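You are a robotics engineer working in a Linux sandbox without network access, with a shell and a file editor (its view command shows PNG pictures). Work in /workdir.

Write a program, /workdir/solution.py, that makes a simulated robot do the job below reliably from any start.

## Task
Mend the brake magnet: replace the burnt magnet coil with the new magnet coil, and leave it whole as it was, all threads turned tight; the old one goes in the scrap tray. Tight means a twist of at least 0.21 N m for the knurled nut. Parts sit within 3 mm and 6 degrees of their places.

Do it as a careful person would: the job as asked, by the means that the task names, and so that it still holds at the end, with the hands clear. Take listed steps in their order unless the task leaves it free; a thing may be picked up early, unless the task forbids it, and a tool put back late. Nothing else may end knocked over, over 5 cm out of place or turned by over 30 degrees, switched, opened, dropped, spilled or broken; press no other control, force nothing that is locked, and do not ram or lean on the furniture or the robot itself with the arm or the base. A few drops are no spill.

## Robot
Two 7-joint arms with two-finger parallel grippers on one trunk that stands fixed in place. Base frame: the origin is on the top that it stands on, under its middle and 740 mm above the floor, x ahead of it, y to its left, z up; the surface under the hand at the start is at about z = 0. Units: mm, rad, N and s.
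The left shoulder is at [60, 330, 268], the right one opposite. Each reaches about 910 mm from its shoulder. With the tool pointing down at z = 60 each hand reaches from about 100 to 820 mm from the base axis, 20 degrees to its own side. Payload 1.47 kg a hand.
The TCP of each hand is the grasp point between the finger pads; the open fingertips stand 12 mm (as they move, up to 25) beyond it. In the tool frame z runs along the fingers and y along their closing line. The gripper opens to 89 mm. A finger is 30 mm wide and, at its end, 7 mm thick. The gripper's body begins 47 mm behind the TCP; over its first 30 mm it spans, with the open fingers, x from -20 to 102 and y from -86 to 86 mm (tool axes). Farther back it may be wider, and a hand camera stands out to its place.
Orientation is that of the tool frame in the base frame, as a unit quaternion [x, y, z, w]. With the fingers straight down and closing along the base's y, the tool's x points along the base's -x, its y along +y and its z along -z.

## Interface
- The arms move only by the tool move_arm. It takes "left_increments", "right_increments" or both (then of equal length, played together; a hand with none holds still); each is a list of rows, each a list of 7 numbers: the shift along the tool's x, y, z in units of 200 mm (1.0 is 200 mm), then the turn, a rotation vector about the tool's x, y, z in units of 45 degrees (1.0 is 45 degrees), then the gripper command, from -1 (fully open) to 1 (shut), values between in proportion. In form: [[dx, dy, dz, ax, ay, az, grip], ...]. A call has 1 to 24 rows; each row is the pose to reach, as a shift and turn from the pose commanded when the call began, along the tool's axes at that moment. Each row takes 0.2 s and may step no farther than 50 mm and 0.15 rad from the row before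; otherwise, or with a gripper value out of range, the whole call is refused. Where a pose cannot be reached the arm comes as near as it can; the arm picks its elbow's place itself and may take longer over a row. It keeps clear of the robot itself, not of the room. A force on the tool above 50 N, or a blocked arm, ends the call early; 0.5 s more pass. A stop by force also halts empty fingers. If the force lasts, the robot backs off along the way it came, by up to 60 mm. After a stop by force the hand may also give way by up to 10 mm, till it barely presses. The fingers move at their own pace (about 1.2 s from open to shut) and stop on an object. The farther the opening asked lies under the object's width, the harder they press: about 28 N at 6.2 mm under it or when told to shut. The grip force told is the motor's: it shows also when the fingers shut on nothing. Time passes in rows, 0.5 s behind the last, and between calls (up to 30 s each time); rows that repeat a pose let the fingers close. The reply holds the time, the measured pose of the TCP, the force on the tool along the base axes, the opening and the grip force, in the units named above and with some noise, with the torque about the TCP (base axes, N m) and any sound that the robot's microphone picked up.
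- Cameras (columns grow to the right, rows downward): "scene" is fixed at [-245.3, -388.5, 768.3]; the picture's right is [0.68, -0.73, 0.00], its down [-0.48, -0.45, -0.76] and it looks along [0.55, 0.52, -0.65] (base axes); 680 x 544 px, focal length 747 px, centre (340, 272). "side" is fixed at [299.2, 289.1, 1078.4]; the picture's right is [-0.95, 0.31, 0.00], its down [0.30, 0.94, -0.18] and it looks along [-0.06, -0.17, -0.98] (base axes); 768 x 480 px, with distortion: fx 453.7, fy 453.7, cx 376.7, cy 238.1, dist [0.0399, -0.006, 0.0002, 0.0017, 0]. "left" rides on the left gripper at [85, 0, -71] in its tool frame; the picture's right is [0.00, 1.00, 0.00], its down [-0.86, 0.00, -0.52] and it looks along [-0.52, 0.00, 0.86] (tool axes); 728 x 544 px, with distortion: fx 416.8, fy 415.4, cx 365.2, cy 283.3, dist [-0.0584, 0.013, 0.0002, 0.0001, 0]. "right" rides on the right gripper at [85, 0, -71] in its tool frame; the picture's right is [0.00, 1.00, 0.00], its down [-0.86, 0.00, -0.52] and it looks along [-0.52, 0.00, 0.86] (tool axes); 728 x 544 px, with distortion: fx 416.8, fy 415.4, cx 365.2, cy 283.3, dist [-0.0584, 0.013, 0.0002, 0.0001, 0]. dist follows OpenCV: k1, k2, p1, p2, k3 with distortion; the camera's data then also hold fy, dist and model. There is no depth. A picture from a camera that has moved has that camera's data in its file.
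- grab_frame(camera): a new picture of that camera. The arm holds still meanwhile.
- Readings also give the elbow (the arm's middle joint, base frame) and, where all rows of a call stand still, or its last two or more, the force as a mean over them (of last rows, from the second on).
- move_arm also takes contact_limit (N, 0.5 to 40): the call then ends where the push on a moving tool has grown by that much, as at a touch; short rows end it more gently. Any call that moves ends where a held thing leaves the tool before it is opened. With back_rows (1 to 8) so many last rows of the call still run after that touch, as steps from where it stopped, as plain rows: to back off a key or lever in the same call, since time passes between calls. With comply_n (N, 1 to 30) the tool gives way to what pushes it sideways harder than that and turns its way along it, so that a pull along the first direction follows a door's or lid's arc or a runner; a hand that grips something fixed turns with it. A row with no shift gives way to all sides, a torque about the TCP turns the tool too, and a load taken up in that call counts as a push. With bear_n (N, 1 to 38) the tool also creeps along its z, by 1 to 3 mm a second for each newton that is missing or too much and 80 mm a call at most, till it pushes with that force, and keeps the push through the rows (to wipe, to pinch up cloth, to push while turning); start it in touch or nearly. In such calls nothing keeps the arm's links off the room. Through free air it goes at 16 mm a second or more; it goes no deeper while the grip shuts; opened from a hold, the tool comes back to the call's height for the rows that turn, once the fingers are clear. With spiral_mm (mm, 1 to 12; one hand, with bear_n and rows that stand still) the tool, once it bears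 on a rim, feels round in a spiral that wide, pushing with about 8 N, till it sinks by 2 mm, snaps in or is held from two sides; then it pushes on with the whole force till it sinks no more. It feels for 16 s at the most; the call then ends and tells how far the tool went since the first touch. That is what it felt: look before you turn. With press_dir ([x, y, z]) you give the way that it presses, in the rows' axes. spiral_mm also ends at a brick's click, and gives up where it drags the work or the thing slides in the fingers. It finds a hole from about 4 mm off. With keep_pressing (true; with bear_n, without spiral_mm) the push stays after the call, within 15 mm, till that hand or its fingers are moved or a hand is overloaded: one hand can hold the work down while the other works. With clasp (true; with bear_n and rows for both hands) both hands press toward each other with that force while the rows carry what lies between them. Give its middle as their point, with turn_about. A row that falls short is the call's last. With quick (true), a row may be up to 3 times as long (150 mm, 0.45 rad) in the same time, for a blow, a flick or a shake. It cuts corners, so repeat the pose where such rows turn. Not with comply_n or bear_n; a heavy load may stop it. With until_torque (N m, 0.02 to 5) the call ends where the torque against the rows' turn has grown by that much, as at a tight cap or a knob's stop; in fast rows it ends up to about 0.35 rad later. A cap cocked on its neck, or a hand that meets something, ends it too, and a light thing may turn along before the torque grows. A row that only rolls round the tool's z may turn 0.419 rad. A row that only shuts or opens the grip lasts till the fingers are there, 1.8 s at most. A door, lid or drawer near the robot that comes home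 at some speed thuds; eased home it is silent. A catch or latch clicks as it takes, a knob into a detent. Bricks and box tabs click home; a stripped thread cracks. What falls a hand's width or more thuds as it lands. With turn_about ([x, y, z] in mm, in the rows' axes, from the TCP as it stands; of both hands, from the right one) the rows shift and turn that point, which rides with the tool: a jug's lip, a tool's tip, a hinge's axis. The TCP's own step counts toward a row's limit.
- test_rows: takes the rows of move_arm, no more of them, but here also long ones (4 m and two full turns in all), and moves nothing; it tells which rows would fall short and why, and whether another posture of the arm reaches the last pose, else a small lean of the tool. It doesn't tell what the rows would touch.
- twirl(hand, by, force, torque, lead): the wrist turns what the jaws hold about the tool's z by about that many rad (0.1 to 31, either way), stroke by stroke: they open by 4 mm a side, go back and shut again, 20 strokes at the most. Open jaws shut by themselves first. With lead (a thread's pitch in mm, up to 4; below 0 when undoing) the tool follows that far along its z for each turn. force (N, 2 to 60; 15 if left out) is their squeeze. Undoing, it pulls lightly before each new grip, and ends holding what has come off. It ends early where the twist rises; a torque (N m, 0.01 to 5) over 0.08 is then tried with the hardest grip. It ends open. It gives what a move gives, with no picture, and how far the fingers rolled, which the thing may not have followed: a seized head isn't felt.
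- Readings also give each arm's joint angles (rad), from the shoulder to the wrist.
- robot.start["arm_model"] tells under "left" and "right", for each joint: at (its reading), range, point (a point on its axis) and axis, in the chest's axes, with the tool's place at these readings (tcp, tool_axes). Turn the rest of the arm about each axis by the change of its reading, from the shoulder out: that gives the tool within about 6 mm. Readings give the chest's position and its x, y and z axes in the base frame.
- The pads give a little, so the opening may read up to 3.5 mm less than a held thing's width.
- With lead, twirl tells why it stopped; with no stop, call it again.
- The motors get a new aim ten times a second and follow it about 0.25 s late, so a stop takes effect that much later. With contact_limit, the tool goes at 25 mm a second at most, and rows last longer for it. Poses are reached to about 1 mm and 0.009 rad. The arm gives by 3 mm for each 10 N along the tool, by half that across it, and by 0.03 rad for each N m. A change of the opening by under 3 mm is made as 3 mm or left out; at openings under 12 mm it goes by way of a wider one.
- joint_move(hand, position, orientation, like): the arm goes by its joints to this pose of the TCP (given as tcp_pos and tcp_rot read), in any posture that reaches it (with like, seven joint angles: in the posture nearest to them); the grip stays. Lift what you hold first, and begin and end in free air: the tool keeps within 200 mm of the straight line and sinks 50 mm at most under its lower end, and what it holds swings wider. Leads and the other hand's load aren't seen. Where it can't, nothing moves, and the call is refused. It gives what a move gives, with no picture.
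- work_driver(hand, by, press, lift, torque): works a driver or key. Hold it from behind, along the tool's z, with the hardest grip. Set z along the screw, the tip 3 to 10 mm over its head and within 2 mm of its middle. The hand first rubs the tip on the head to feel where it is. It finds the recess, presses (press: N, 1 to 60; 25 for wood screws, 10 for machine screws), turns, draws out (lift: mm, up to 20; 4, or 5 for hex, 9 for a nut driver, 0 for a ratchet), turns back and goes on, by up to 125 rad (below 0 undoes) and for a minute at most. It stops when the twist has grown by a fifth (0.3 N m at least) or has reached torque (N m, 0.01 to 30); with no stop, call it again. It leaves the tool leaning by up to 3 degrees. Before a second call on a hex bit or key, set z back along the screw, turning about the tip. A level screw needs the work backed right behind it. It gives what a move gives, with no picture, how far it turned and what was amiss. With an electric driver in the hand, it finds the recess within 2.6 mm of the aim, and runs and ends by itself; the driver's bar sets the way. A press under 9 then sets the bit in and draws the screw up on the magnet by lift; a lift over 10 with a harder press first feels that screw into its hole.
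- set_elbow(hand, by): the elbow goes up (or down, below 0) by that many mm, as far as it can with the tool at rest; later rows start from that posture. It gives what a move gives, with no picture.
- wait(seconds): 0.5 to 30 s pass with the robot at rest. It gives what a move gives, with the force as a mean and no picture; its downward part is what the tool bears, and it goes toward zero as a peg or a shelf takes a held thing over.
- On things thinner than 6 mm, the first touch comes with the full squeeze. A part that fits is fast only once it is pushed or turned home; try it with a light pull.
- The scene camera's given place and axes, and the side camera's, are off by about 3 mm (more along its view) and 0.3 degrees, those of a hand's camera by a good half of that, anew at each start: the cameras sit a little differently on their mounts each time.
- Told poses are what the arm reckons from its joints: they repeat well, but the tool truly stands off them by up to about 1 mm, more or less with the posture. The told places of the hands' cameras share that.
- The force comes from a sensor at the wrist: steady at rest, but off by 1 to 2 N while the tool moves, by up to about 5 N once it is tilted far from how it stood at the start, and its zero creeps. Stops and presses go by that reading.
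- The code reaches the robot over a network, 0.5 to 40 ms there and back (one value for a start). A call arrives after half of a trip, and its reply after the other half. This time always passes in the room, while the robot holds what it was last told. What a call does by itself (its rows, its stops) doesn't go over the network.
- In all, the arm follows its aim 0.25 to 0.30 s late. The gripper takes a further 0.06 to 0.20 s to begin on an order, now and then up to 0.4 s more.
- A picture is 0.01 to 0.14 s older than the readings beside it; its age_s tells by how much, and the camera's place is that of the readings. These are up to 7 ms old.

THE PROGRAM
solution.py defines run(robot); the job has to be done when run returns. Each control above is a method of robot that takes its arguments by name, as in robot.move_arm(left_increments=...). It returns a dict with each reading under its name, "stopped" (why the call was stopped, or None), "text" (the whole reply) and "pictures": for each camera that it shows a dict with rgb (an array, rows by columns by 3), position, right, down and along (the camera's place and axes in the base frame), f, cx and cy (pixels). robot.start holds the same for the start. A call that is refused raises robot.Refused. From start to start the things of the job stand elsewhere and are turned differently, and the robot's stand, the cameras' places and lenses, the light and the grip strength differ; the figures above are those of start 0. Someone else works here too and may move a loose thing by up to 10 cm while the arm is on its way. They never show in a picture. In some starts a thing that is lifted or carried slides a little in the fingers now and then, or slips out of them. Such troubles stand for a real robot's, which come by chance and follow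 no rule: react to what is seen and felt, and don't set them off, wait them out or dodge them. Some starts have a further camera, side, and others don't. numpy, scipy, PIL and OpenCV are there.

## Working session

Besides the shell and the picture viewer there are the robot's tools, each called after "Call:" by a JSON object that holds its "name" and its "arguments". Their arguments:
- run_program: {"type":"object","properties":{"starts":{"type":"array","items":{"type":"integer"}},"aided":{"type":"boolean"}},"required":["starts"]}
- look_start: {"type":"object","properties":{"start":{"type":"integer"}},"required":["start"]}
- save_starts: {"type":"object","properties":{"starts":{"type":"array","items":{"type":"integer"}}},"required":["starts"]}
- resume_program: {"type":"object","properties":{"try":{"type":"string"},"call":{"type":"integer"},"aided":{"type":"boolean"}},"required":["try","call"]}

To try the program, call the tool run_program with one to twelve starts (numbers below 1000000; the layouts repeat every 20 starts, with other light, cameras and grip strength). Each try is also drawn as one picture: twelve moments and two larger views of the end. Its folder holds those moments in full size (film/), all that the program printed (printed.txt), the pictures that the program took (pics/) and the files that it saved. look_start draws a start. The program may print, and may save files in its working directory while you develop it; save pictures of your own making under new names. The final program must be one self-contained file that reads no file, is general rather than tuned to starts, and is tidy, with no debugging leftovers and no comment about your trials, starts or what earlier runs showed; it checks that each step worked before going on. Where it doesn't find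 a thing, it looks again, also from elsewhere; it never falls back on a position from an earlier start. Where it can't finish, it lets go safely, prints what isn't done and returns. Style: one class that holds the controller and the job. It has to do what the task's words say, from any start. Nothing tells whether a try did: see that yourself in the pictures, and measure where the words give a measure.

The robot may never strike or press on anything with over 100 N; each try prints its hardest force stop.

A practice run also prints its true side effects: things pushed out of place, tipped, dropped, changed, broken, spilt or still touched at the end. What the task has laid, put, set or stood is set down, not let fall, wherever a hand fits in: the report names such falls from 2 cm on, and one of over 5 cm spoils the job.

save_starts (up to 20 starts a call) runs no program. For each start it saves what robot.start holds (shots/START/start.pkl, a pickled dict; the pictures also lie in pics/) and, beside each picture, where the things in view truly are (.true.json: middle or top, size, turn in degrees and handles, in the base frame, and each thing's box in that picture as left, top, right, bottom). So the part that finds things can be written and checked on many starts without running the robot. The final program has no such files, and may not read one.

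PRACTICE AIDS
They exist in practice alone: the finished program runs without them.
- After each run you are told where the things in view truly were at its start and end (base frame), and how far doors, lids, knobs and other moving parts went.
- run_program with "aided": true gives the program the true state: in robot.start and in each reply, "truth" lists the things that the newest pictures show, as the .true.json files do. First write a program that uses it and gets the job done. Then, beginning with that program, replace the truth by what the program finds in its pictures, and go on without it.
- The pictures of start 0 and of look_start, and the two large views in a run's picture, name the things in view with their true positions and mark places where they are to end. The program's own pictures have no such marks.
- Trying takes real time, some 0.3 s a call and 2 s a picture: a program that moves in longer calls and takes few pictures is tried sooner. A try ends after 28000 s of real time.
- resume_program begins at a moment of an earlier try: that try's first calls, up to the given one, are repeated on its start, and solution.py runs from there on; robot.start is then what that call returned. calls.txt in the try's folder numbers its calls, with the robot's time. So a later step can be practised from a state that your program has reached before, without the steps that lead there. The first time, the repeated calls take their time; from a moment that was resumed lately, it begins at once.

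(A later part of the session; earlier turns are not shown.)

```bash
cd /workdir && cat src/e_handle.py; cat dev/mk.sh dev/trace.py dev/lg.sh dev/off.py dev/ed.py
```

```text
    # ------------------------------------------------------------------ taking and placing

    @staticmethod
    def grips(part):
        """(cost, tool pose in the part's frame, width) for each way to grip a part.

        Those that cost nothing are the ones with which the part can be put on the magnet.
        """
        coil = part in (OLD, NEW)
        turns = range(0, 360, 30 if part is NUT else 90 if coil else 180)
        for turn in turns:
            across = coil and turn % 180 != 0
            for lean in (0, 18, -18, 33, -33) if coil else (0,):
                cost = 4.0 * (across or lean != 0) + abs(lean) / 15
                yield cost, pose(z=part.grip, yaw=turn, pitch=lean, roll=180), part.size[0 if across else 1]

    @staticmethod
    def backed_off(tool):
        """The pose from which the tool comes in along its own axis."""
        return tool @ pose(z=(HOVER - tool[2, 3]) / tool[2, 2])

    def choose_grip(self, part, hands):
        """The handiest grip that fits in and is in reach, changing hands if need be."""
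        where = self.where[part.name]
        options = [(cost + self.crowding(where @ grip, width + 16, part), cost, grip, width)
                   for cost, grip, width in self.grips(part)]
        for hand in hands:
            if norm(where[:2, 3] - self.arms[hand].shoulder) > 760:
                continue
            self.use(hand)
            for doubt, cost, grip, width in sorted(options, key=lambda o: o[0] + abs(self.polar(where @ o[2])[3]) / 180):
                if np.isfinite(doubt) and self.reachable(self.backed_off(where @ grip), where @ grip):
                    return Record(part=part, grip=grip, width=width, proper=cost == 0 and hand == "right")
        raise Setback(f"no hand can get at the {part.name}")

    def pick(self, part, hands=("right", "left")):
        """Take a part from where it is and lift it clear."""
        for _ in range(5):
            if self.where[part.name] is None:
                self.search(part)
            load = self.choose_grip(part, hands)
            planned = self.where[part.name]
            self.jaws(load.width + 16)
            self.travel(self.backed_off(planned @ load.grip))
            where = planned if self.seated(part) else self.spot([self.picture()], part, planned[:2, 3])
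            if where is not None:
                turn = angle_of((inv(where) @ planned)[:, 0])
                where = where @ pose(yaw=turn if part is NUT else 180 * round(turn / 180))
            self.where[part.name] = where
            if where is not None and norm(twist_of(inv(planned) @ where) * np.repeat([1, 60], 3)) < 8:
                break
        else:
            raise Setback(f"the {part.name} did not stay in one place")
        tool = where @ load.grip
        above = self.backed_off(tool)
        self.travel(above)
        if self.slide(tool, 5.0, contact_limit=7) and self.slide(tool, 3.0, contact_limit=7):
            self.back_away(part, above, f"the fingers met something at the {part.name}")
        if abs(self.jaws(0) - load.width) > 3:
            self.jaws(load.width + 16)
            self.back_away(part, above, f"the fingers did not close on the {part.name}")
        offset = moved(inv(self.tcp()), where[:3, 3]) * (1, 0, 1)
        load.held = pose(*offset) @ (pose(roll=180) if part is NUT else inv(load.grip) @ pose(z=part.grip))
        self.load, self.where[part.name] = load, None
        self.slide(above, 14.0)

    def back_away(self, part, above, why):
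        self.slide(above, 20.0)
        self.where[part.name] = None
        raise Setback(why)

    def regauge(self):
        """See how the load lies in the fingers now; tells whether it could be made out."""
        load, view, tool = self.load, self.picture(), self.tcp()
        frame = tool @ pose(*load.held[:3, 3])
        faces = [(load.part.face, inv(frame) @ tool @ load.held)]
        where, quality = self.fit([view], faces, frame, (3, 0.5, 0.05, 5e-3, 2e-3, 5e-3))
        if quality < 0.45 or norm((where - frame)[:3, 3]) > 1.0:
            starts = [pose(x, 0, z, pitch=pitch) for x, z, pitch in
                      ((0, 0, 0), (6, 0, 0), (-6, 0, 0), (0, 7, 0), (0, 0, 9), (0, 0, -9))]
            fits = [self.fit([view], faces, frame @ start, (4, 0.5, 4, 5e-3, 0.15, 5e-3)) for start in starts]
            where, quality = max([(where, quality + 0.03)] + fits, key=lambda fit: fit[1])
        if quality > 0.35:
            load.held = inv(tool) @ where @ faces[0][1]
        print("   regauge", load.part.name, twist_of(inv(frame) @ where).round(3), round(quality, 2))  #DEV
        return quality > 0.35

    def tool_for(self, where):
        """The tool pose that has the load at this pose."""
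        return where @ inv(self.load.held)

    def turn_to(self, where):
        """How far the hand has to turn to have the load at this pose, in rad."""
        return norm(twist_of(inv(self.arm.aim) @ self.tool_for(where))[3:])

    def let_go(self, where):
        load, self.load = self.load, None
        self.jaws(load.width + 14)
        self.where[load.part.name] = where
        self.slide(self.backed_off(self.arm.aim), 25.0)

    def set_down(self, where):
        """Lower the load till it stands at this pose, and let go; False if it met something else."""
        self.travel(pose(z=55) @ self.tool_for(where))
        self.regauge()
        goal = self.tool_for(where)
        self.travel(pose(z=55) @ goal)
        if self.lower(pose(z=10) @ goal, 4.0, step=5.0, beyond=0.0) > 3 or abs(self.lower(goal, 3.0, beyond=12.0)) > 9:
            self.slide(pose(z=40) @ self.arm.aim, 10.0)
            return False
        self.let_go(where)
        return True

    def fits_at(self, where):
        """Whether the hand has the room and the reach to put its load at this pose."""
        tool = self.tool_for(where)
        return (self.crowding(pose(z=1) @ tool, self.load.width + 14, self.load.part) < 1
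                and self.reachable(self.backed_off(tool), tool))

    def park(self):
        """Set the load down on a free piece of the table."""
        part = self.load.part
        for number, (x, y) in zip(range(12), self.parking_places(part)):
            places = [pose(x, y, part.size[2] / 2, yaw) for yaw in range(0, 360, 45)]
            for where in sorted(places, key=self.turn_to):
                if self.fits_at(where):
                    if self.set_down(where):
                        return
                    break
        raise RuntimeError(f"there is no free place for the {part.name}")

    def fetch(self, part):
        """Have a part in the right hand, gripped so that it can go on the magnet."""
        for _ in range(4):
            if self.load is None:
                self.pick(part)
            if self.load.proper:
                return
            self.park()
        raise Setback(f"the {part.name} could not be gripped squarely")

    def bring_over_stud(self, part, yaws, height):
        """Hold a part this high over its seat, as it lies in the fingers; returns the seated pose."""
        self.fetch(part)
        seats = [self.seat_of(part) @ pose(yaw=yaw) for yaw in yaws]
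        seat = min(seats, key=lambda where: abs(self.polar(self.tool_for(where))[3]))
        self.travel(self.backed_off(self.tool_for(seat)))
        made_out = self.regauge()
        lean = np.degrees(np.arccos(min(1.0, -self.load.held[2, 2])))
        if not made_out or lean > (5 if part is NUT else 9) or abs(self.load.held[0, 3]) > 9:
            self.load.proper = False
            raise Setback(f"the {part.name} has shifted in the fingers")
        self.travel(pose(z=height) @ self.tool_for(seat))
        return seat

    def feel_in(self, force, width):
        """Bear on the rim that the load stands on, and feel round till it sinks."""
        down = inv(self.arm.aim)[:3, :3] @ (0, 0, -1)
        self.play([self.arm.aim] * 3, bear_n=force, spiral_mm=width, press_dir=down.round(4).tolist())

    def put_on(self, part):
        """Lower the new coil on to the core, or the bar on to its dowels, and see that it is home."""
        seat = self.bring_over_stud(part, (0, 180), 58.0 if part is NEW else 32.0)
        goal = self.tool_for(seat)
        height = self.lower(goal, 6.0, step=3.0)
        for _ in range(2):
            if height > 2.5:
                self.feel_in(10, 4)
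                height = self.lower(pose(*(self.arm.aim - goal)[:2, 3]) @ goal, 8.0, step=3.0)
        if height > 2.5:
            self.slide(self.backed_off(self.arm.aim), 10.0)
            raise Setback(f"the {part.name} did not go home")
        self.let_go(self.seat_of(part))
        if not self.is_home(part):
            self.where[part.name] = None
            raise Setback(f"the {part.name} is not seated")

    def is_home(self, part):
        where = self.measure([self.picture()], part, self.seat_of(part), (0.6, 0.6, 3, 0.05, 0.05, 0.05))
        if where is None:
            return False
        error = twist_of(inv(self.seat_of(part)) @ where)
        print("   home", part.name, error.round(3))  #DEV
        return norm(error[:3]) < 2.5 and norm(error[3:5]) < 0.07

    def put_aside(self, part):
        if self.load is None:
            self.pick(part)
        self.park()

    def find_tray(self):
        """Look at the tray once more, as it may have been moved."""
        place = self.where[TRAY.name][:2, 3]
        view = self.look_at(place, HOVER + 15, aside=-35.0 if self.load else 0.0)
        self.where[TRAY.name] = self.spot([view], TRAY, place) if view else None
        if self.where[TRAY.name] is None:
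            self.search(TRAY)
        return self.where[TRAY.name]

    def scrap_old_coil(self):
        """Stand the burnt coil in the tray. Where the right hand can't reach in, the left takes over."""
        for hands in ("right", "left"), ("left",):
            if self.load is None:
                self.pick(OLD, hands)
            tray = self.find_tray()
            spots = [tray @ pose(x, y, OLD.size[2] / 2 - 11, yaw) for x, y in lattice((-36, -18), (36, 18), 18)
                     for yaw in (0, 90, 180, 270)]
            spots.sort(key=lambda where: norm((where - tray)[:2, 3]) + 20 * self.turn_to(where))
            spots = [where for where in spots if self.polar(self.tool_for(where))[0] > 180]
            where = next((where for where in spots[:30] if self.fits_at(where)), None)
            if where is None:
                self.park()
            elif self.set_down(where):
                return
        raise Setback("the burnt coil did not get into the tray")

    # ------------------------------------------------------------------ the nut

    def nut_rise(self):
        """How far the nut on the stud stands over its seat, as the camera sees it; None if it isn't there."""
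        view = self.picture()
        fits = [self.fit([view], [(NUT.face, np.eye(4))], pose(z=rise) @ self.seat_of(NUT),
                         (0.05, 0.05, 4, 1e-3, 1e-3, 1e-3)) for rise in (0, 5, 10)]
        where, quality = max(fits, key=lambda fit: fit[1])
        print("   rise", where[2, 3] - self.seat_of(NUT)[2, 3], quality)  #DEV
        return where[2, 3] - self.seat_of(NUT)[2, 3] if quality > 0.4 else None

    def on_nut(self, way, rise):
        """The tool pose from which a stroke begins; way is 1 to do the nut up, -1 to undo it."""
        x, y, z = self.seat_of(NUT)[:3, 3]
        return pose(x, y, z + NUT.grip + max(rise, 0.0), self.sweep + way * STROKE / 2, roll=180)

    def rolls(self, way, count, lead=0.0):
        """Poses that roll the tool through one stroke while it follows a thread of this lead."""
        return [self.arm.aim @ pose(z=lead * angle / 360, yaw=angle)
                for angle in np.linspace(0, way * STROKE, count + 1)[1:]]

    def take_nut(self, way, rise):
        """Close the fingers on the nut on the stud, with a whole stroke ahead of them."""
        start, opening = self.on_nut(way, rise), NUT.size[0] + 11
        back = self.rolls(-way, 8)
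        if norm(twist_of(inv(back[-1]) @ start) * np.repeat([1, 60], 3)) < 0.6:
            self.play([self.arm.aim, *back, back[-1]], [opening] * 9 + [0])
        else:
            self.jaws(opening)
            if norm((self.arm.aim - start)[:3, 3]) < 12:
                self.travel_round(start)
            else:
                self.travel(pose(z=20) @ start)
                if self.lower(start, 7.0, step=4.0, beyond=0.0) > 2:
                    raise Setback("the fingers met something at the nut")
            self.jaws(0)
        if abs(self.reading("width") - NUT.size[0]) > 3:
            raise Setback("the fingers did not close on the nut")

    def travel_round(self, goal):
        poses = self.route([goal], 40.0, 0.14)
        for first in range(0, len(poses), 20):
            self.play(poses[first:first + 20])

    def thread_holds(self):
        """Pull lightly at the gripped nut. If it comes, the hand stays up with it."""
        rest, force = self.arm.aim, self.reading("contact_force")[2]
        height = self.tcp()[2, 3]
        self.play([pose(z=4) @ rest] * 3)
        holds = self.reading("contact_force")[2] < -3.5 and self.tcp()[2, 3] - rest[2, 3] < 2.8
        print("   pull", force, self.reading("contact_force")[2], self.tcp()[2, 3] - height)  #DEV
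        if holds:
            self.play([rest])
        return holds

    def unscrew_nut(self):
        if self.load is None and self.where[NUT.name] is not None:
            self.travel(self.backed_off(self.on_nut(-1, 0.0)))
            rise = self.nut_rise()
            if rise is None:
                self.where[NUT.name] = None
                raise Setback("the nut is not on the stud")
            for _ in range(24):
                self.take_nut(-1, rise)
                self.play(self.rolls(-1, 8, PITCH))
                rise += PITCH * STROKE / 360
                if rise > 5.0 and not self.thread_holds():
                    break
            else:
                raise Setback("the nut did not come off")
            self.load = Record(part=NUT, width=NUT.size[0], held=pose(z=NUT.grip, roll=180), proper=True)
            self.where[NUT.name] = None
            self.slide(self.backed_off(self.arm.aim), 10.0)
        self.put_aside(NUT)

    def start_nut(self):
        """Set the nut on the stud and turn it, bearing lightly, till the thread has it."""
        start = self.on_nut(1, 0.0)
        seat = self.bring_over_stud(NUT, [angle_of((inv(self.magnet) @ start)[:, 0])], 17.0)
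        goal = self.tool_for(seat)
        rise = self.lower(pose(z=7) @ goal, 3.0, beyond=0.0) + 7
        for _ in range(2):
            if rise > 9.5:
                self.feel_in(6, 4)
                rise = self.tcp()[2, 3] - goal[2, 3]
        print("   entered", rise)  #DEV
        if rise > 9.5:
            self.slide(self.backed_off(self.arm.aim), 10.0)
            raise Setback("the nut did not go on to the stud")
        for _ in range(4):
            down = (inv(self.arm.aim)[:3, :3] @ (0, 0, -1)).round(4).tolist()
            self.play([seat @ pose(yaw=-angle) @ inv(seat) @ self.arm.aim for angle in np.linspace(0, STROKE, 24)],
                      bear_n=4, press_dir=down)
            self.play([self.tcp()])
            if self.thread_holds():
                self.load, self.where[NUT.name] = None, self.seat_of(NUT)
                self.jaws(NUT.size[0] + 11)
                self.slide(self.backed_off(self.arm.aim), 20.0)
                return
            self.lower(pose(z=-6) @ self.arm.aim, 3.0, beyond=0.0)
            load, self.load = self.load, None
            self.take_nut(1, rise)
            self.load = Record(part=NUT, width=load.width, held=pose(z=NUT.grip, roll=180), proper=True)
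        self.slide(self.backed_off(self.arm.aim), 10.0)
        raise Setback("the thread did not take the nut")

    def screw_nut_on(self):
        if not self.seated(NUT):
            self.start_nut()
        self.travel(self.backed_off(self.on_nut(-1, 0.0)))
        rise = self.nut_rise()
        if rise is None:
            self.where[NUT.name] = None
            raise Setback("the nut is not on the stud")
        for _ in range(int(max(rise, 0) / (PITCH * STROKE / 360)) + 4):
            self.take_nut(1, rise)
            if self.play(self.rolls(1, 8, PITCH), until_torque=0.15) and rise < 2.0:
                break
            rise -= PITCH * STROKE / 360
        twist = self.tighten()
        self.jaws(NUT.size[0] + 11)
        self.slide(self.backed_off(self.arm.aim), 20.0)
        if twist < TIGHT or not self.is_home(NUT):
            raise Setback(f"the nut is not down tight (twist {twist:.2f} N m)")
        print(f"the nut took a twist of {twist:.2f} N m")

    def tighten(self):
        """Turn the seated nut on with the full grip; returns the greatest steady twist it took."""
        twist = 0.0
        for _ in range(3):
            self.jaws(NUT.size[0] + 11)
            idle = self.reading("wrist_torque")[2]
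            self.take_nut(1, 0.0)
            poses = self.rolls(1, 24)
            self.play(poses[:17], until_torque=0.45)
            for _ in range(10):
                twist = max(twist, self.reading("wrist_torque")[2] - idle)
                if twist > 1.3 * TIGHT:
                    return twist
                self.play([self.arm.aim @ pose(yaw=4)])
        return twist

    # ------------------------------------------------------------------ the job

    def attempt(self, step):
        """Do a step, taking it up again after each setback."""
        for _ in range(8):
            try:
                return step()
            except Setback as setback:
                print(f"trying again: {setback}")
                self.stand_clear()
        raise RuntimeError("it went wrong too often")

    def stand_clear(self):
        if self.load is None:
            self.jaws(min(self.reading("width") + 14, OPEN))
        self.rise_to(HOVER)

    def run(self):
        steps = [("find the magnet, the new coil and the tray", self.find_everything),
                 ("take the nut off", self.unscrew_nut),
                 ("take the keeper bar off", lambda: self.put_aside(BAR)),
                 ("put the burnt coil in the scrap tray", self.scrap_old_coil),
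                 ("put the new coil on the core", lambda: self.put_on(NEW)),
                 ("put the keeper bar back", lambda: self.put_on(BAR)),
                 ("screw the nut on tight", self.screw_nut_on)]
        try:
            while steps:
                self.attempt(steps[0][1])
                print(f"done: {steps.pop(0)[0]}")
        except (RuntimeError, Setback, self.robot.Refused) as trouble:
            print(f"stopped: {trouble}\nnot done: " + "; ".join(name for name, _ in steps))
        try:
            if self.load:
                self.park()
            self.stand_clear()
            self.rise_to(300.0)
        except (RuntimeError, Setback, self.robot.Refused) as trouble:
            print(f"could not draw the hand back: {trouble}")


def run(robot):
    MagnetRepair(robot).run()
cd /workdir
cat src/a_head.py src/b_vision.py src/c_motion.py src/d_find.py src/e_handle.py > src/all.py
if [ "$1" = final ]; then grep -v '#DEV' src/all.py > solution.py; else cat src/all.py dev/trace.py $1 > solution.py; fi
python3 -c "import ast;ast.parse(open('solution.py').read())" && wc -l solution.py


class _Trace:
    def __init__(s, r):
        s.r = r; s.start = r.start; s.Refused = r.Refused; s.n = 0; s.pic = 0
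        np.set_printoptions(precision=2, suppress=True, linewidth=250)
    def __getattr__(s, name):
        import sys
        def f(**k):
            fr = sys._getframe(1); st = []
            while fr and len(st) < 5:
                if fr.f_code.co_name[0] != '<' and fr.f_code.co_name not in ('play', 'attempt', 'run'): st.append(fr.f_code.co_name)
                if fr.f_code.co_name == 'attempt': break
                fr = fr.f_back
            st = '<'.join(st); s.n += 1
            r = getattr(s.r, name)(**k)
            h = 'left' if 'left_increments' in k else 'right'
            if name == 'move_arm':
                R = Rotation.from_quat(r[h + '_tcp_rot']).as_matrix()
                extra = [l for l in r['text'].split('\n') if not l.startswith(('time_s', 'left_', 'right_', 'chest', 'left joints allow', 'right joints allow'))]
                print(f"  .{s.n} {r['time_s']:.0f}s {h[0]} {st} n{len(k[h + '_increments'])} p={r[h + '_tcp_pos']} yaw={angle_of(R[:, 1]) + 90:.1f} F={r[h + '_contact_force']} Tz={r[h + '_wrist_torque'][2]} w={r[h + '_width']} g={r[h + '_grasp_force']}", *[e[:170] for e in extra])
            elif name == 'test_rows':
                if 'short' in r['text']: print(f"  .{s.n} test {st} {r['text'][:200]}")
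            else:
                s.pic += 1; print(f"  .{s.n} pic{s.pic} {k} {st}")
            return r
        return f


def run(robot):
    import time
    t = time.time(); m = MagnetRepair(_Trace(robot))
    try: m.run()
    finally:
        print('magnet', None if m.magnet is None else twist_of(m.magnet), 'cam', m.camera_error['right'] * np.repeat([1, 57.3], 3), 'real', time.time() - t)
# compact log
sed -e 's/stopped in row \([0-9]*\) ([a-z]* hand): /STOP\1 /' -e 's/; the commanded pose.*//' -e 's/the force on the tool changed by as much as was asked/touch/' -e "s/{'camera': '\([a-z]*\)'}/\1/" -e 's/, /,/g' -e 's/ g=[0-9.]*//' $1/printed.txt | cut -c1-${2:-190}
import sys,glob,pickle,time,json
import numpy as np, cv2
from collections import defaultdict
np.set_printoptions(precision=2,suppress=True,linewidth=200)
exec(open('src/a_head.py').read()+open('src/b_vision.py').read())
M=MagnetRepair(); M.camera_error=defaultdict(lambda:np.zeros(6))
def V(pat):
    d=pickle.load(open(sorted(glob.glob(pat))[0],'rb')); return M.read_picture(d['pic'],d['cam'])
def S(T):
    e=Rotation.from_matrix(T[:3,:3]).as_euler('ZYX',degrees=True); return f'{T[:3,3]} {e}'
def draw(view,faces,T,sc=1):
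    im=cv2.cvtColor(view.image.astype(np.uint8),cv2.COLOR_RGB2BGR)
    if sc!=1: im=cv2.resize(im,None,fx=sc,fy=sc,interpolation=cv2.INTER_CUBIC)
    for f,m in faces:
        uv,_=M.project(view,moved(T@m,f.points))
        for u in uv: cv2.circle(im,tuple(((u+0.5)*sc-0.5).round().astype(int).tolist()),1,(0,0,255),-1)
    return im
I=np.eye(4)
import glob
def sub(a,b,n=1):
    hit=0
    for f in sorted(glob.glob('/workdir/src/[a-e]_*.py')):
        s=open(f).read()
        if a in s:
            hit+=s.count(a); open(f,'w').write(s.replace(a,b))
    if hit!=n: print('!! hits',hit,'for',a[:70])
```

Call:
{"name": "run_program", "arguments": {"starts": [1,2,3,4]}}

```text
start 1: the program ran to its end; ended at 475 s after 252 calls; force stops 0; side effects: none; picture: runs/014_start1/film.png
truly, at the start (base frame, mm): magnet coil middle [178.0, 240.0, 24.0], turned -163.0 degrees; keeper bar middle [245.0, 0.0, 94.0], turned -90.0 degrees; knurled nut middle [245.0, 0.0, 109.0], turned -90.0 degrees; burnt magnet coil middle [245.0, 0.0, 58.0], turned -90.0 degrees; scrap tray top [250.0, -250.0, 4.0], turned -90.0 degrees; leaflet middle [573.0, 201.0, 133.0], turned -106.0 degrees; scrap tray middle [250.0, -250.0, 15.0], turned -90.0 degrees; brake motor middle [598.0, -370.0, 82.0], turned -82.0 degrees
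truly, at the end (base frame, mm): magnet coil middle [245.0, 0.0, 58.0], turned -90.0 degrees; keeper bar middle [245.0, -1.0, 94.0], turned -91.0 degrees; knurled nut middle [245.0, 0.0, 109.0], turned 102.0 degrees; burnt magnet coil middle [250.0, -250.0, 28.0], turned -180.0 degrees; scrap tray top [250.0, -250.0, 4.0], turned -90.0 degrees; scrap tray middle [250.0, -250.0, 15.0], turned -90.0 degrees; leaflet middle [573.0, 201.0, 133.0], turned -106.0 degrees
=27.8
  .234 444s r screw_nut_on n8 p=[245.7, -0.7, 131.0] yaw=-38.5 F=[1.3, -2.9, 0.7] Tz=0.04 w=29.0 g=28.5
  .235 448s r take_nut<screw_nut_on n10 p=[244.9, -0.1, 130.9] yaw=139.7 F=[-0.7, -1.2, 0.3] Tz=0.05 w=29.0 g=28.3
  .236 450s r screw_nut_on n8 p=[245.9, -1.0, 130.5] yaw=-39.2 F=[3.6, -1.3, -0.1] Tz=0.04 w=29.0 g=28.2
  .237 454s r take_nut<screw_nut_on n10 p=[245.1, -0.2, 130.8] yaw=139.8 F=[-0.7, -1.3, 0.1] Tz=0.03 w=29.0 g=27.8
  .238 456s r screw_nut_on n8 p=[245.3, 0.1, 130.6] yaw=94.1 F=[-0.4, -0.2, -0.4] Tz=-0.28 w=28.7 g=27.6 stopped in row 4 (right hand): the torque grew by the amount asked; the commanded pose is now the measured one
  .239 457s r jaws<tighten<screw_nut_on n1 p=[245.3, 0.2, 130.6] yaw=94.9 F=[0.1, 0.0, -0.3] Tz=0.01 w=39.9 g=0.0
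  .240 458s r jaws<take_nut<tighten<screw_nut_on n1 p=[245.3, 0.2, 130.6] yaw=94.9 F=[0.1, -0.1, -0.3] Tz=0.02 w=39.9 g=0.0
  .241 459s r travel_round<take_nut<tighten<screw_nut_on n6 p=[245.1, -0.2, 129.1] yaw=140.6 F=[0.1, -0.2, -0.2] Tz=0.01 w=39.9 g=0.1
  .242 461s r jaws<take_nut<tighten<screw_nut_on n1 p=[245.1, -0.3, 129.2] yaw=140.6 F=[-1.1, -2.2, 1.7] Tz=0.08 w=28.7 g=27.9
  .243 467s r tighten<screw_nut_on n17 p=[245.3, -0.4, 129.3] yaw=14.8 F=[0.6, -0.7, 0.3] Tz=0.26 w=29.0 g=27.4
  .244 467s r tighten<screw_nut_on n1 p=[245.1, -0.5, 129.3] yaw=11.0 F=[0.4, -0.5, -0.2] Tz=0.26 w=29.0 g=28.4
  .245 468s r tighten<screw_nut_on n1 p=[245.2, -0.4, 129.3] yaw=6.7 F=[0.3, -0.1, -0.2] Tz=0.2 w=28.7 g=28.2
  .246 469s r tighten<screw_nut_on n1 p=[245.2, -0.4, 129.3] yaw=2.6 F=[0.2, -0.3, -0.1] Tz=0.27 w=28.7 g=27.6
  .247 470s r tighten<screw_nut_on n1 p=[245.1, -0.4, 129.2] yaw=-0.9 F=[0.3, -0.1, -0.1] Tz=0.34 w=28.7 g=27.9
  .248 471s r jaws<screw_nut_on n1 p=[245.1, -0.4, 129.2] yaw=-1.4 F=[0.2, -0.1, -0.1] Tz=0.01 w=39.9 g=0.0
  .249 472s r slide<screw_nut_on n3 p=[245.0, -0.3, 169.9] yaw=-1.5 F=[0.2, -0.1, -0.4] Tz=0.01 w=39.9 g=0.0
  .250 pic30 {'camera': 'right'} picture<is_home<screw_nut_on
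   home knurled nut [ 0.11 -0.35  0.97  0.03  0.01  0.  ]
the nut took a twist of 0.33 N m
done: screw the nut on tight
  .251 473s r jaws<stand_clear<_run_code<_run_module_as_main n1 p=[245.1, -0.2, 170.3] yaw=-1.4 F=[0.2, 0.0, -0.3] Tz=0.01 w=54.1 g=0.0
  .252 475s r slide<rise_to<_run_code<_run_module_as_main n7 p=[244.7, 0.0, 299.9] yaw=-1.5 F=[0.3, -0.1, -0.4] Tz=0.0 w=54.1 g=0.0
magnet [245.2   -0.18   0.95   0.     0.     1.57] cam [-0.52 -0.23 -0.2   0.04  0.23  0.14] real 867.5744125843048

start 2: the program ran to its end; ended at 511 s after 263 calls; force stops 1, the hardest at 50 N; side effects: none; picture: runs/014_start2/film.png
truly, at the start (base frame, mm): magnet coil middle [184.0, 199.0, 24.0], turned 171.0 degrees; keeper bar middle [195.0, 50.0, 94.0], turned -90.0 degrees; knurled nut middle [195.0, 50.0, 109.0], turned -90.0 degrees; burnt magnet coil middle [195.0, 50.0, 58.0], turned -90.0 degrees; scrap tray top [200.0, -200.0, 4.0], turned -90.0 degrees; leaflet middle [452.0, 187.0, 133.0], turned -89.0 degrees; scrap tray middle [200.0, -200.0, 15.0], turned -90.0 degrees; brake motor middle [549.0, -320.0, 82.0], turned -82.0 degrees
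truly, at the end (base frame, mm): magnet coil middle [195.0, 50.0, 58.0], turned -90.0 degrees; keeper bar middle [195.0, 50.0, 94.0], turned -90.0 degrees; knurled nut middle [195.0, 50.0, 109.0], turned 107.0 degrees; burnt magnet coil middle [218.0, -201.0, 28.0], turned 0.0 degrees; scrap tray top [200.0, -200.0, 4.0], turned -90.0 degrees; scrap tray middle [200.0, -200.0, 15.0], turned -90.0 degrees; leaflet middle [425.0, 288.0, 133.0], turned -90.0 degrees
, 2.3, 0.4] Tz=-0.01 w=29.3 g=27.8 stops so far: 1, the hardest at 50 N
  .250 487s r take_nut<screw_nut_on n10 p=[194.6, 50.0, 127.0] yaw=149.4 F=[2.7, 4.4, 0.1] Tz=0.01 w=29.3 g=27.5 stops so far: 1, the hardest at 50 N
  .251 489s r screw_nut_on n8 p=[195.7, 49.4, 126.5] yaw=-28.8 F=[4.4, 1.1, 0.0] Tz=0.01 w=29.3 g=28.1 stops so far: 1, the hardest at 50 N
  .252 493s r take_nut<screw_nut_on n10 p=[194.5, 49.8, 126.8] yaw=149.3 F=[2.1, 3.5, 0.1] Tz=-0.01 w=29.3 g=28.4 stops so far: 1, the hardest at 50 N
  .253 494s r screw_nut_on n8 p=[195.5, 49.1, 126.6] yaw=108.0 F=[-0.3, -3.0, 2.0] Tz=-0.09 w=28.8 g=27.7 stops so far: 1, the hardest at 50 N stopped in row 4 (right hand): the torque grew by the amount asked; the commanded pose is now the measured one
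  .254 495s r jaws<tighten<screw_nut_on n1 p=[195.2, 49.6, 126.6] yaw=108.2 F=[0.2, -0.2, -0.1] Tz=-0.03 w=40.1 g=0.1 stops so far: 1, the hardest at 50 N
  .255 496s r jaws<take_nut<tighten<screw_nut_on n1 p=[195.2, 49.6, 126.7] yaw=108.2 F=[0.1, -0.1, 0.0] Tz=-0.03 w=40.1 g=0.0 stops so far: 1, the hardest at 50 N
  .256 498s r travel_round<take_nut<tighten<screw_nut_on n6 p=[194.5, 50.0, 126.7] yaw=149.3 F=[0.3, 0.0, -0.2] Tz=-0.02 w=40.1 g=0.1 stops so far: 1, the hardest at 50 N
  .257 499s r jaws<take_nut<tighten<screw_nut_on n1 p=[194.7, 49.9, 126.8] yaw=149.3 F=[0.4, -0.1, 0.3] Tz=-0.02 w=28.8 g=28.3 stops so far: 1, the hardest at 50 N
  .258 506s r tighten<screw_nut_on n17 p=[193.9, 49.2, 126.5] yaw=23.7 F=[-0.7, -1.9, 0.9] Tz=0.34 w=28.8 g=27.1 stops so far: 1, the hardest at 50 N
  .259 507s r jaws<screw_nut_on n1 p=[194.9, 50.0, 126.6] yaw=23.2 F=[0.2, 0.0, 0.1] Tz=-0.01 w=40.1 g=0.0 stops so far: 1, the hardest at 50 N
  .260 508s r slide<screw_nut_on n3 p=[194.6, 49.3, 170.5] yaw=23.1 F=[0.1, 0.2, 0.2] Tz=0.0 w=40.1 g=0.1 stops so far: 1, the hardest at 50 N
  .261 pic31 {'camera': 'right'} picture<is_home<screw_nut_on
   home knurled nut [ 0.16 -0.28  1.3   0.02  0.02  0.  ]
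the nut took a twist of 0.37 N m
done: screw the nut on tight
  .262 510s r jaws<stand_clear<_run_code<_run_module_as_main n1 p=[194.6, 49.3, 169.4] yaw=23.2 F=[0.2, -0.1, 0.1] Tz=-0.02 w=54.0 g=0.1 stops so far: 1, the hardest at 50 N
  .263 512s r slide<rise_to<_run_code<_run_module_as_main n7 p=[193.8, 49.0, 299.9] yaw=23.1 F=[0.3, 0.0, -0.1] Tz=-0.02 w=54.0 g=0.0 stops so far: 1, the hardest at 50 N
magnet [194.63  49.07  -2.22   0.     0.     1.57] cam [-3.   -0.45  1.04 -0.18  0.01  0.1 ] real 891.8903558254242

start 3: the program ran to its end; ended at 491 s after 268 calls; force stops 0; side effects: none; picture: runs/014_start3/film.png
truly, at the start (base frame, mm): magnet coil middle [158.0, 170.0, 24.0], turned 29.0 degrees; keeper bar middle [245.0, 150.0, 94.0], turned -90.0 degrees; knurled nut middle [245.0, 150.0, 109.0], turned -90.0 degrees; burnt magnet coil middle [245.0, 150.0, 58.0], turned -90.0 degrees; scrap tray top [250.0, -100.0, 4.0], turned -90.0 degrees; leaflet middle [490.0, 330.0, 133.0], turned -86.0 degrees; brake motor middle [599.0, -220.0, 82.0], turned -82.0 degrees; scrap tray middle [250.0, -100.0, 15.0], turned -90.0 degrees
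truly, at the end (base frame, mm): magnet coil middle [246.0, 149.0, 58.0], turned -90.0 degrees; keeper bar middle [245.0, 150.0, 94.0], turned -90.0 degrees; knurled nut middle [245.0, 150.0, 109.0], turned -135.0 degrees; burnt magnet coil middle [250.0, -99.0, 28.0], turned -90.0 degrees; scrap tray top [250.0, -100.0, 4.0], turned -90.0 degrees; leaflet middle [490.0, 330.0, 133.0], turned -86.0 degrees; scrap tray middle [250.0, -100.0, 15.0], turned -90.0 degrees
nd): the torque grew by the amount asked; the commanded pose is now the measured one
  .251 467s r jaws<take_nut<screw_nut_on n1 p=[245.9, 149.8, 130.6] yaw=101.1 F=[0.6, 0.6, 0.3] Tz=0.02 w=40.0 g=0.0
  .252 469s r travel_round<take_nut<screw_nut_on n6 p=[246.5, 149.7, 129.9] yaw=148.4 F=[0.6, 0.7, 0.2] Tz=0.02 w=40.0 g=0.1
  .253 470s r jaws<take_nut<screw_nut_on n1 p=[246.6, 150.0, 130.0] yaw=148.4 F=[1.0, 1.4, 0.3] Tz=0.03 w=29.2 g=27.9
  .254 471s r screw_nut_on n8 p=[246.9, 149.2, 129.7] yaw=127.9 F=[1.6, -0.4, 0.4] Tz=-0.25 w=28.8 g=27.5 stopped in row 3 (right hand): the torque grew by the amount asked; the commanded pose is now the measured one
  .255 472s r jaws<tighten<screw_nut_on n1 p=[246.2, 149.8, 130.0] yaw=128.4 F=[0.6, 0.5, 0.3] Tz=0.03 w=40.0 g=0.0
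  .256 473s r jaws<take_nut<tighten<screw_nut_on n1 p=[246.1, 149.8, 130.0] yaw=128.4 F=[0.8, 0.5, 0.3] Tz=0.03 w=40.0 g=0.0
  .257 474s r travel_round<take_nut<tighten<screw_nut_on n3 p=[245.7, 151.5, 128.0] yaw=148.4 F=[0.7, 0.7, 0.6] Tz=0.02 w=40.0 g=0.0
  .258 476s r jaws<take_nut<tighten<screw_nut_on n1 p=[245.0, 150.8, 129.2] yaw=148.4 F=[-1.9, -3.9, 2.8] Tz=0.03 w=28.8 g=28.0
  .259 482s r tighten<screw_nut_on n17 p=[245.2, 150.9, 129.3] yaw=23.0 F=[0.1, -0.6, 0.6] Tz=0.26 w=29.2 g=28.0
  .260 482s r tighten<screw_nut_on n1 p=[245.2, 150.9, 129.3] yaw=18.6 F=[0.3, -0.2, 0.4] Tz=0.21 w=29.2 g=27.8
  .261 483s r tighten<screw_nut_on n1 p=[245.1, 150.8, 129.3] yaw=14.7 F=[0.6, 1.1, 0.4] Tz=0.17 w=28.8 g=27.6
  .262 484s r tighten<screw_nut_on n1 p=[245.4, 150.9, 129.3] yaw=10.8 F=[1.0, -0.1, 0.4] Tz=0.25 w=28.8 g=27.8
  .263 485s r tighten<screw_nut_on n1 p=[245.4, 150.9, 129.3] yaw=7.0 F=[0.9, 0.6, 0.5] Tz=0.42 w=28.8 g=27.3
  .264 486s r jaws<screw_nut_on n1 p=[245.4, 151.0, 129.2] yaw=6.5 F=[0.7, 0.7, 0.6] Tz=0.02 w=40.0 g=0.1
  .265 487s r slide<screw_nut_on n3 p=[245.5, 151.1, 170.3] yaw=6.5 F=[0.8, 0.6, 0.3] Tz=0.02 w=40.0 g=0.0
  .266 pic32 {'camera': 'right'} picture<is_home<screw_nut_on
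   home knurled nut [ 0.72 -0.03  1.05  0.02  0.01 -0.  ]
the nut took a twist of 0.39 N m
done: screw the nut on tight
  .267 489s r jaws<stand_clear<_run_code<_run_module_as_main n1 p=[245.6, 151.0, 170.1] yaw=6.5 F=[0.4, 0.6, 0.4] Tz=0.02 w=54.0 g=0.0
  .268 490s r slide<rise_to<_run_code<_run_module_as_main n7 p=[245.7, 150.2, 300.5] yaw=6.5 F=[0.7, 0.6, 0.4] Tz=0.02 w=54.0 g=0.1
magnet [246.43 150.59  -0.12   0.     0.     1.56] cam [-1.67 -0.68  0.8  -0.04  0.29  0.25] real 838.0072829723358

start 4: the program ran to its end; ended at 358 s after 221 calls; force stops 1, the hardest at 50 N; side effects: none; picture: runs/014_start4/film.png
truly, at the start (base frame, mm): magnet coil middle [126.0, 145.0, 24.0], turned 163.0 degrees; keeper bar middle [245.0, -100.0, 94.0], turned -90.0 degrees; knurled nut middle [245.0, -100.0, 109.0], turned -90.0 degrees; burnt magnet coil middle [245.0, -100.0, 58.0], turned -90.0 degrees; scrap tray top [250.0, -350.0, 4.0], turned -90.0 degrees; brake motor middle [599.0, -470.0, 82.0], turned -82.0 degrees; end shield middle [325.0, -580.0, 12.0], turned 4.0 degrees; leaflet middle [543.0, -67.0, 133.0], turned -83.0 degrees; scrap tray middle [250.0, -350.0, 15.0], turned -90.0 degrees
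truly, at the end (base frame, mm): magnet coil middle [126.0, 145.0, 24.0], turned 163.0 degrees; keeper bar middle [281.0, 100.0, 8.0], turned -90.0 degrees; knurled nut middle [321.0, -207.0, 7.0], turned -39.0 degrees; burnt magnet coil middle [336.0, -298.0, 24.0], turned 18.0 degrees; scrap tray top [246.0, -351.0, 4.0], turned -88.0 degrees; leaflet middle [446.0, -223.0, 133.0], turned -72.0 degrees; scrap tray middle [246.0, -351.0, 15.0], turned -88.0 degrees; brake motor middle [599.0, -470.0, 82.0], turned -82.0 degrees; end shield middle [325.0, -580.0, 12.0], turned 4.0 degrees
coil n3 p=[335.0, -297.0, 290.1] yaw=17.7 F=[0.2, -0.2, 0.0] Tz=0.01 w=86.8 g=0.0 stops so far: 1, the hardest at 50 N
  .209 pic26 {'camera': 'right'} picture<look_at<search<pick<scrap_old_coil
  .211 342s r jaws<pick<scrap_old_coil n1 p=[334.8, -296.8, 289.7] yaw=17.8 F=[0.1, -0.2, -0.1] Tz=0.01 w=72.8 g=0.0 stops so far: 1, the hardest at 50 N
  .212 343s r travel<pick<scrap_old_coil n3 p=[334.9, -297.9, 169.6] yaw=17.4 F=[-0.1, 0.2, -0.5] Tz=0.01 w=72.8 g=0.0 stops so far: 1, the hardest at 50 N
  .213 pic27 {'camera': 'right'} picture<pick<scrap_old_coil
  .214 344s r travel<pick<scrap_old_coil n1 p=[335.3, -297.4, 169.8] yaw=17.6 F=[0.1, -0.2, -0.1] Tz=0.01 w=72.8 g=0.1 stops so far: 1, the hardest at 50 N
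  .215 350s r slide<pick<scrap_old_coil n24 p=[335.6, -298.1, 51.4] yaw=17.6 F=[-1.3, -0.6, 2.1] Tz=-0.01 w=72.8 g=0.0 stops so far: 1, the hardest at 50 N
  .216 351s r slide<pick<scrap_old_coil n2 p=[335.1, -297.4, 50.3] yaw=17.7 F=[-0.8, 0.1, 0.3] Tz=0.05 w=72.8 g=0.1 stops so far: 1, the hardest at 50 N stopped in row 2 (right hand): the force on the tool changed by as much as was asked; the commanded pose now lies on the row's line, as far along as the tool got
  .217 352s r slide<pick<scrap_old_coil n4 p=[335.6, -297.2, 48.5] yaw=17.9 F=[-0.5, 0.1, 0.5] Tz=0.05 w=72.8 g=0.0 stops so far: 1, the hardest at 50 N stopped in row 4 (right hand): the force on the tool changed by as much as was asked; the commanded pose now lies on the row's line, as far along as the tool got
  .218 354s r slide<back_away<pick<scrap_old_coil n7 p=[335.2, -297.8, 170.1] yaw=17.9 F=[0.2, 0.0, -0.2] Tz=0.01 w=72.8 g=0.1 stops so far: 1, the hardest at 50 N
trying again: the fingers met something at the burnt coil
  .219 355s r jaws<stand_clear n1 p=[335.4, -297.8, 170.0] yaw=17.9 F=[-0.2, -0.1, -0.2] Tz=0.01 w=86.8 g=0.1 stops so far: 1, the hardest at 50 N
stopped: it went wrong too often
not done: put the burnt coil in the scrap tray; put the new coil on the core; put the keeper bar back; screw the nut on tight
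  .220 356s r jaws<stand_clear<_run_code<_run_module_as_main n1 p=[335.4, -297.8, 169.9] yaw=17.9 F=[0.0, 0.0, -0.1] Tz=0.01 w=86.8 g=0.0 stops so far: 1, the hardest at 50 N
  .221 358s r slide<rise_to<_run_code<_run_module_as_main n7 p=[335.2, -297.6, 299.5] yaw=17.9 F=[0.2, -0.1, -0.1] Tz=0.01 w=86.8 g=0.0 stops so far: 1, the hardest at 50 N
magnet [244.36 -99.63   0.7    0.     0.     1.57] cam [-0.71  0.5   1.8  -0.32  0.3   0.2 ] real 586.8207967281342
```

```bash
cd /workdir; sed -i 's/| cut -c1/| sed -e "s\/ stops so far[^N]*N\/\/" | cut -c1/' dev/lg.sh; for s in 1 2 3 4; do echo == $s; grep -v '^  \.' runs/014_start$s/printed.txt | grep -v pull | cut -c1-150; grep -n 'passed its limit\|blocked' runs/014_start$s/printed.txt | cut -c1-330; done
```

```text
== 1
done: find the magnet, the new coil and the tray
   rise 0.36081535981115564 0.8200617015443736
   regauge knurled nut [-1.58  0.48  2.4   0.   -0.06  0.  ] 0.78
done: take the nut off
   regauge keeper bar [-0.2   0.36  0.01 -0.    0.    0.  ] 0.62
done: take the keeper bar off
   regauge burnt coil [-0.52 -0.44  0.01 -0.   -0.    0.  ] 0.7
done: put the burnt coil in the scrap tray
   regauge new coil [ 0.76  0.11  0.01 -0.   -0.    0.  ] 0.72
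   regauge new coil [ 0.19  0.11 -0.04 -0.   -0.    0.  ] 0.67
   home new coil [ 1.08 -0.18  0.82  0.01 -0.    0.  ]
done: put the new coil on the core
   regauge keeper bar [-0.49 -0.48 -0.25 -0.   -0.02  0.  ] 0.73
   home keeper bar [-0.02  0.1   0.96 -0.   -0.01 -0.01]
done: put the keeper bar back
trying again: the knurled nut slipped out of the fingers
looking for the knurled nut
   regauge knurled nut [-0.72  0.28  0.   -0.   -0.   -0.  ] 0.73
   entered 5.45221331663123
   rise 7.505178774365547 0.7141244658252877
   home knurled nut [ 0.11 -0.35  0.97  0.03  0.01  0.  ]
the nut took a twist of 0.33 N m
done: screw the nut on tight
magnet [245.2   -0.18   0.95   0.     0.     1.57] cam [-0.52 -0.23 -0.2   0.04  0.23  0.14] real 867.5744125843048
== 2
done: find the magnet, the new coil and the tray
   rise 0.43952457642461695 0.9021866686185336
   regauge knurled nut [-0.14 -0.98 -0.    0.   -0.    0.  ] 0.62
done: take the nut off
   regauge keeper bar [-0.69 -1.19  1.6   0.   -0.    0.01] 0.66
done: take the keeper bar off
   regauge burnt coil [ 0.39 -1.   -0.01 -0.01 -0.   -0.  ] 0.78
   regauge burnt coil [ 0.75 -0.28  0.03  0.    0.   -0.  ] 0.59
done: put the burnt coil in the scrap tray
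trying again: the hand met something
   regauge new coil [-1.95 -0.32  5.73 -0.   -0.01 -0.  ] 0.85
   home new coil [ 0.26 -0.07  1.18 -0.   -0.   -0.01]
done: put the new coil on the core
trying again: the fingers did not close on the keeper bar
looking for the keeper bar
   regauge keeper bar [ 0.88 -0.45  0.04  0.    0.   -0.  ] 0.59
   home keeper bar [ 0.03 -0.7   1.31  0.   -0.01  0.  ]
done: put the keeper bar back
   regauge knurled nut [-2.21 -0.81  3.82  0.   -0.05  0.  ] 0.76
   entered 5.919505073571173
   rise 6.868943887419249 0.8857325460303002
   home knurled nut [ 0.16 -0.28  1.3   0.02  0.02  0.  ]
the nut took a twist of 0.37 N m
done: screw the nut on tight
magnet [194.63  49.07  -2.22   0.     0.     1.57] cam [-3.   -0.45  1.04 -0.18  0.01  0.1 ] real 891.8903558254242
146:  .148 281s r travel<pick<fetch<bring_over_stud<put_on n14 p=[479.7, -70.7, 234.2] yaw=-28.0 F=[-0.2, -0.2, -0.2] Tz=-0.02 w=73.7 g=0.1 stops so far: 1, the hardest at 50 N stopped in row 5 (right hand): the force on the tool passed its limit at 50 N (the readings are from after the stop); the commanded pose is now the measu
== 3
done: find the magnet, the new coil and the tray
   rise 0.8431165697141125 0.7559342853349883
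trying again: the knurled nut slipped out of the fingers
looking for the knurled nut
   regauge knurled nut [ 0.13  0.4  -0.   -0.   -0.   -0.  ] 0.65
done: take the nut off
   regauge keeper bar [-0.42  0.11  0.    0.    0.    0.01] 0.57
done: take the keeper bar off
   regauge burnt coil [-0.18  0.45  0.83 -0.   -0.01  0.  ] 0.72
done: put the burnt coil in the scrap tray
   regauge new coil [-0.17 -0.22  1.32 -0.   -0.02  0.  ] 0.84
   regauge new coil [ 0.77  0.16  0.01 -0.   -0.    0.  ] 0.66
   home new coil [ 0.21 -0.44  0.93  0.   -0.01 -0.  ]
done: put the new coil on the core
   regauge keeper bar [ 0.3   0.53 -0.02 -0.   -0.    0.  ] 0.67
   home keeper bar [ 0.32  0.2   0.39  0.   -0.   -0.01]
done: put the keeper bar back
trying again: the knurled nut slipped out of the fingers
looking for the knurled nut
   regauge knurled nut [-2.98  0.46  4.29 -0.   -0.06 -0.  ] 0.73
   entered 8.22014144154437
   rise 8.849411916414425 0.7467560215448105
   home knurled nut [ 0.72 -0.03  1.05  0.02  0.01 -0.  ]
the nut took a twist of 0.39 N m
done: screw the nut on tight
magnet [246.43 150.59  -0.12   0.     0.     1.56] cam [-1.67 -0.68  0.8  -0.04  0.29  0.25] real 838.0072829723358
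== 4
done: find the magnet, the new coil and the tray
   rise 0.06016519993329439 0.7405132542223579
   regauge knurled nut [-0.39 -0.47  0.01  0.    0.    0.  ] 0.71
done: take the nut off
   regauge keeper bar [-0.11 -0.87  0.   -0.   -0.    0.01] 0.63
done: take the keeper bar off
   regauge burnt coil [ 1.5   0.28 -0.01 -0.   -0.   -0.  ] 0.66
trying again: the hand met something
trying again: the fingers met something at the burnt coil
looking for the burnt coil
trying again: the fingers met something at the burnt coil
looking for the burnt coil
trying again: the fingers met something at the burnt coil
looking for the burnt coil
trying again: the fingers met something at the burnt coil
looking for the burnt coil
trying again: the fingers met something at the burnt coil
looking for the burnt coil
trying again: the fingers met something at the burnt coil
looking for the burnt coil
trying again: the fingers met something at the burnt coil
stopped: it went wrong too often
not done: put the burnt coil in the scrap tray; put the new coil on the core; put the keeper bar back; screw the nut on tight
magnet [244.36 -99.63   0.7    0.     0.     1.57] cam [-0.71  0.5   1.8  -0.32  0.3   0.2 ] real 586.8207967281342
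129:  .127 217s l travel<pick<scrap_old_coil n19 p=[533.5, -121.7, 221.5] yaw=-71.8 F=[4.5, -0.2, 3.1] Tz=0.19 w=70.0 g=0.1 stops so far: 1, the hardest at 50 N stopped in row 17 (left hand): the force on the tool passed its limit at 50 N (the readings are from after the stop); the commanded pose is now the measured one
```

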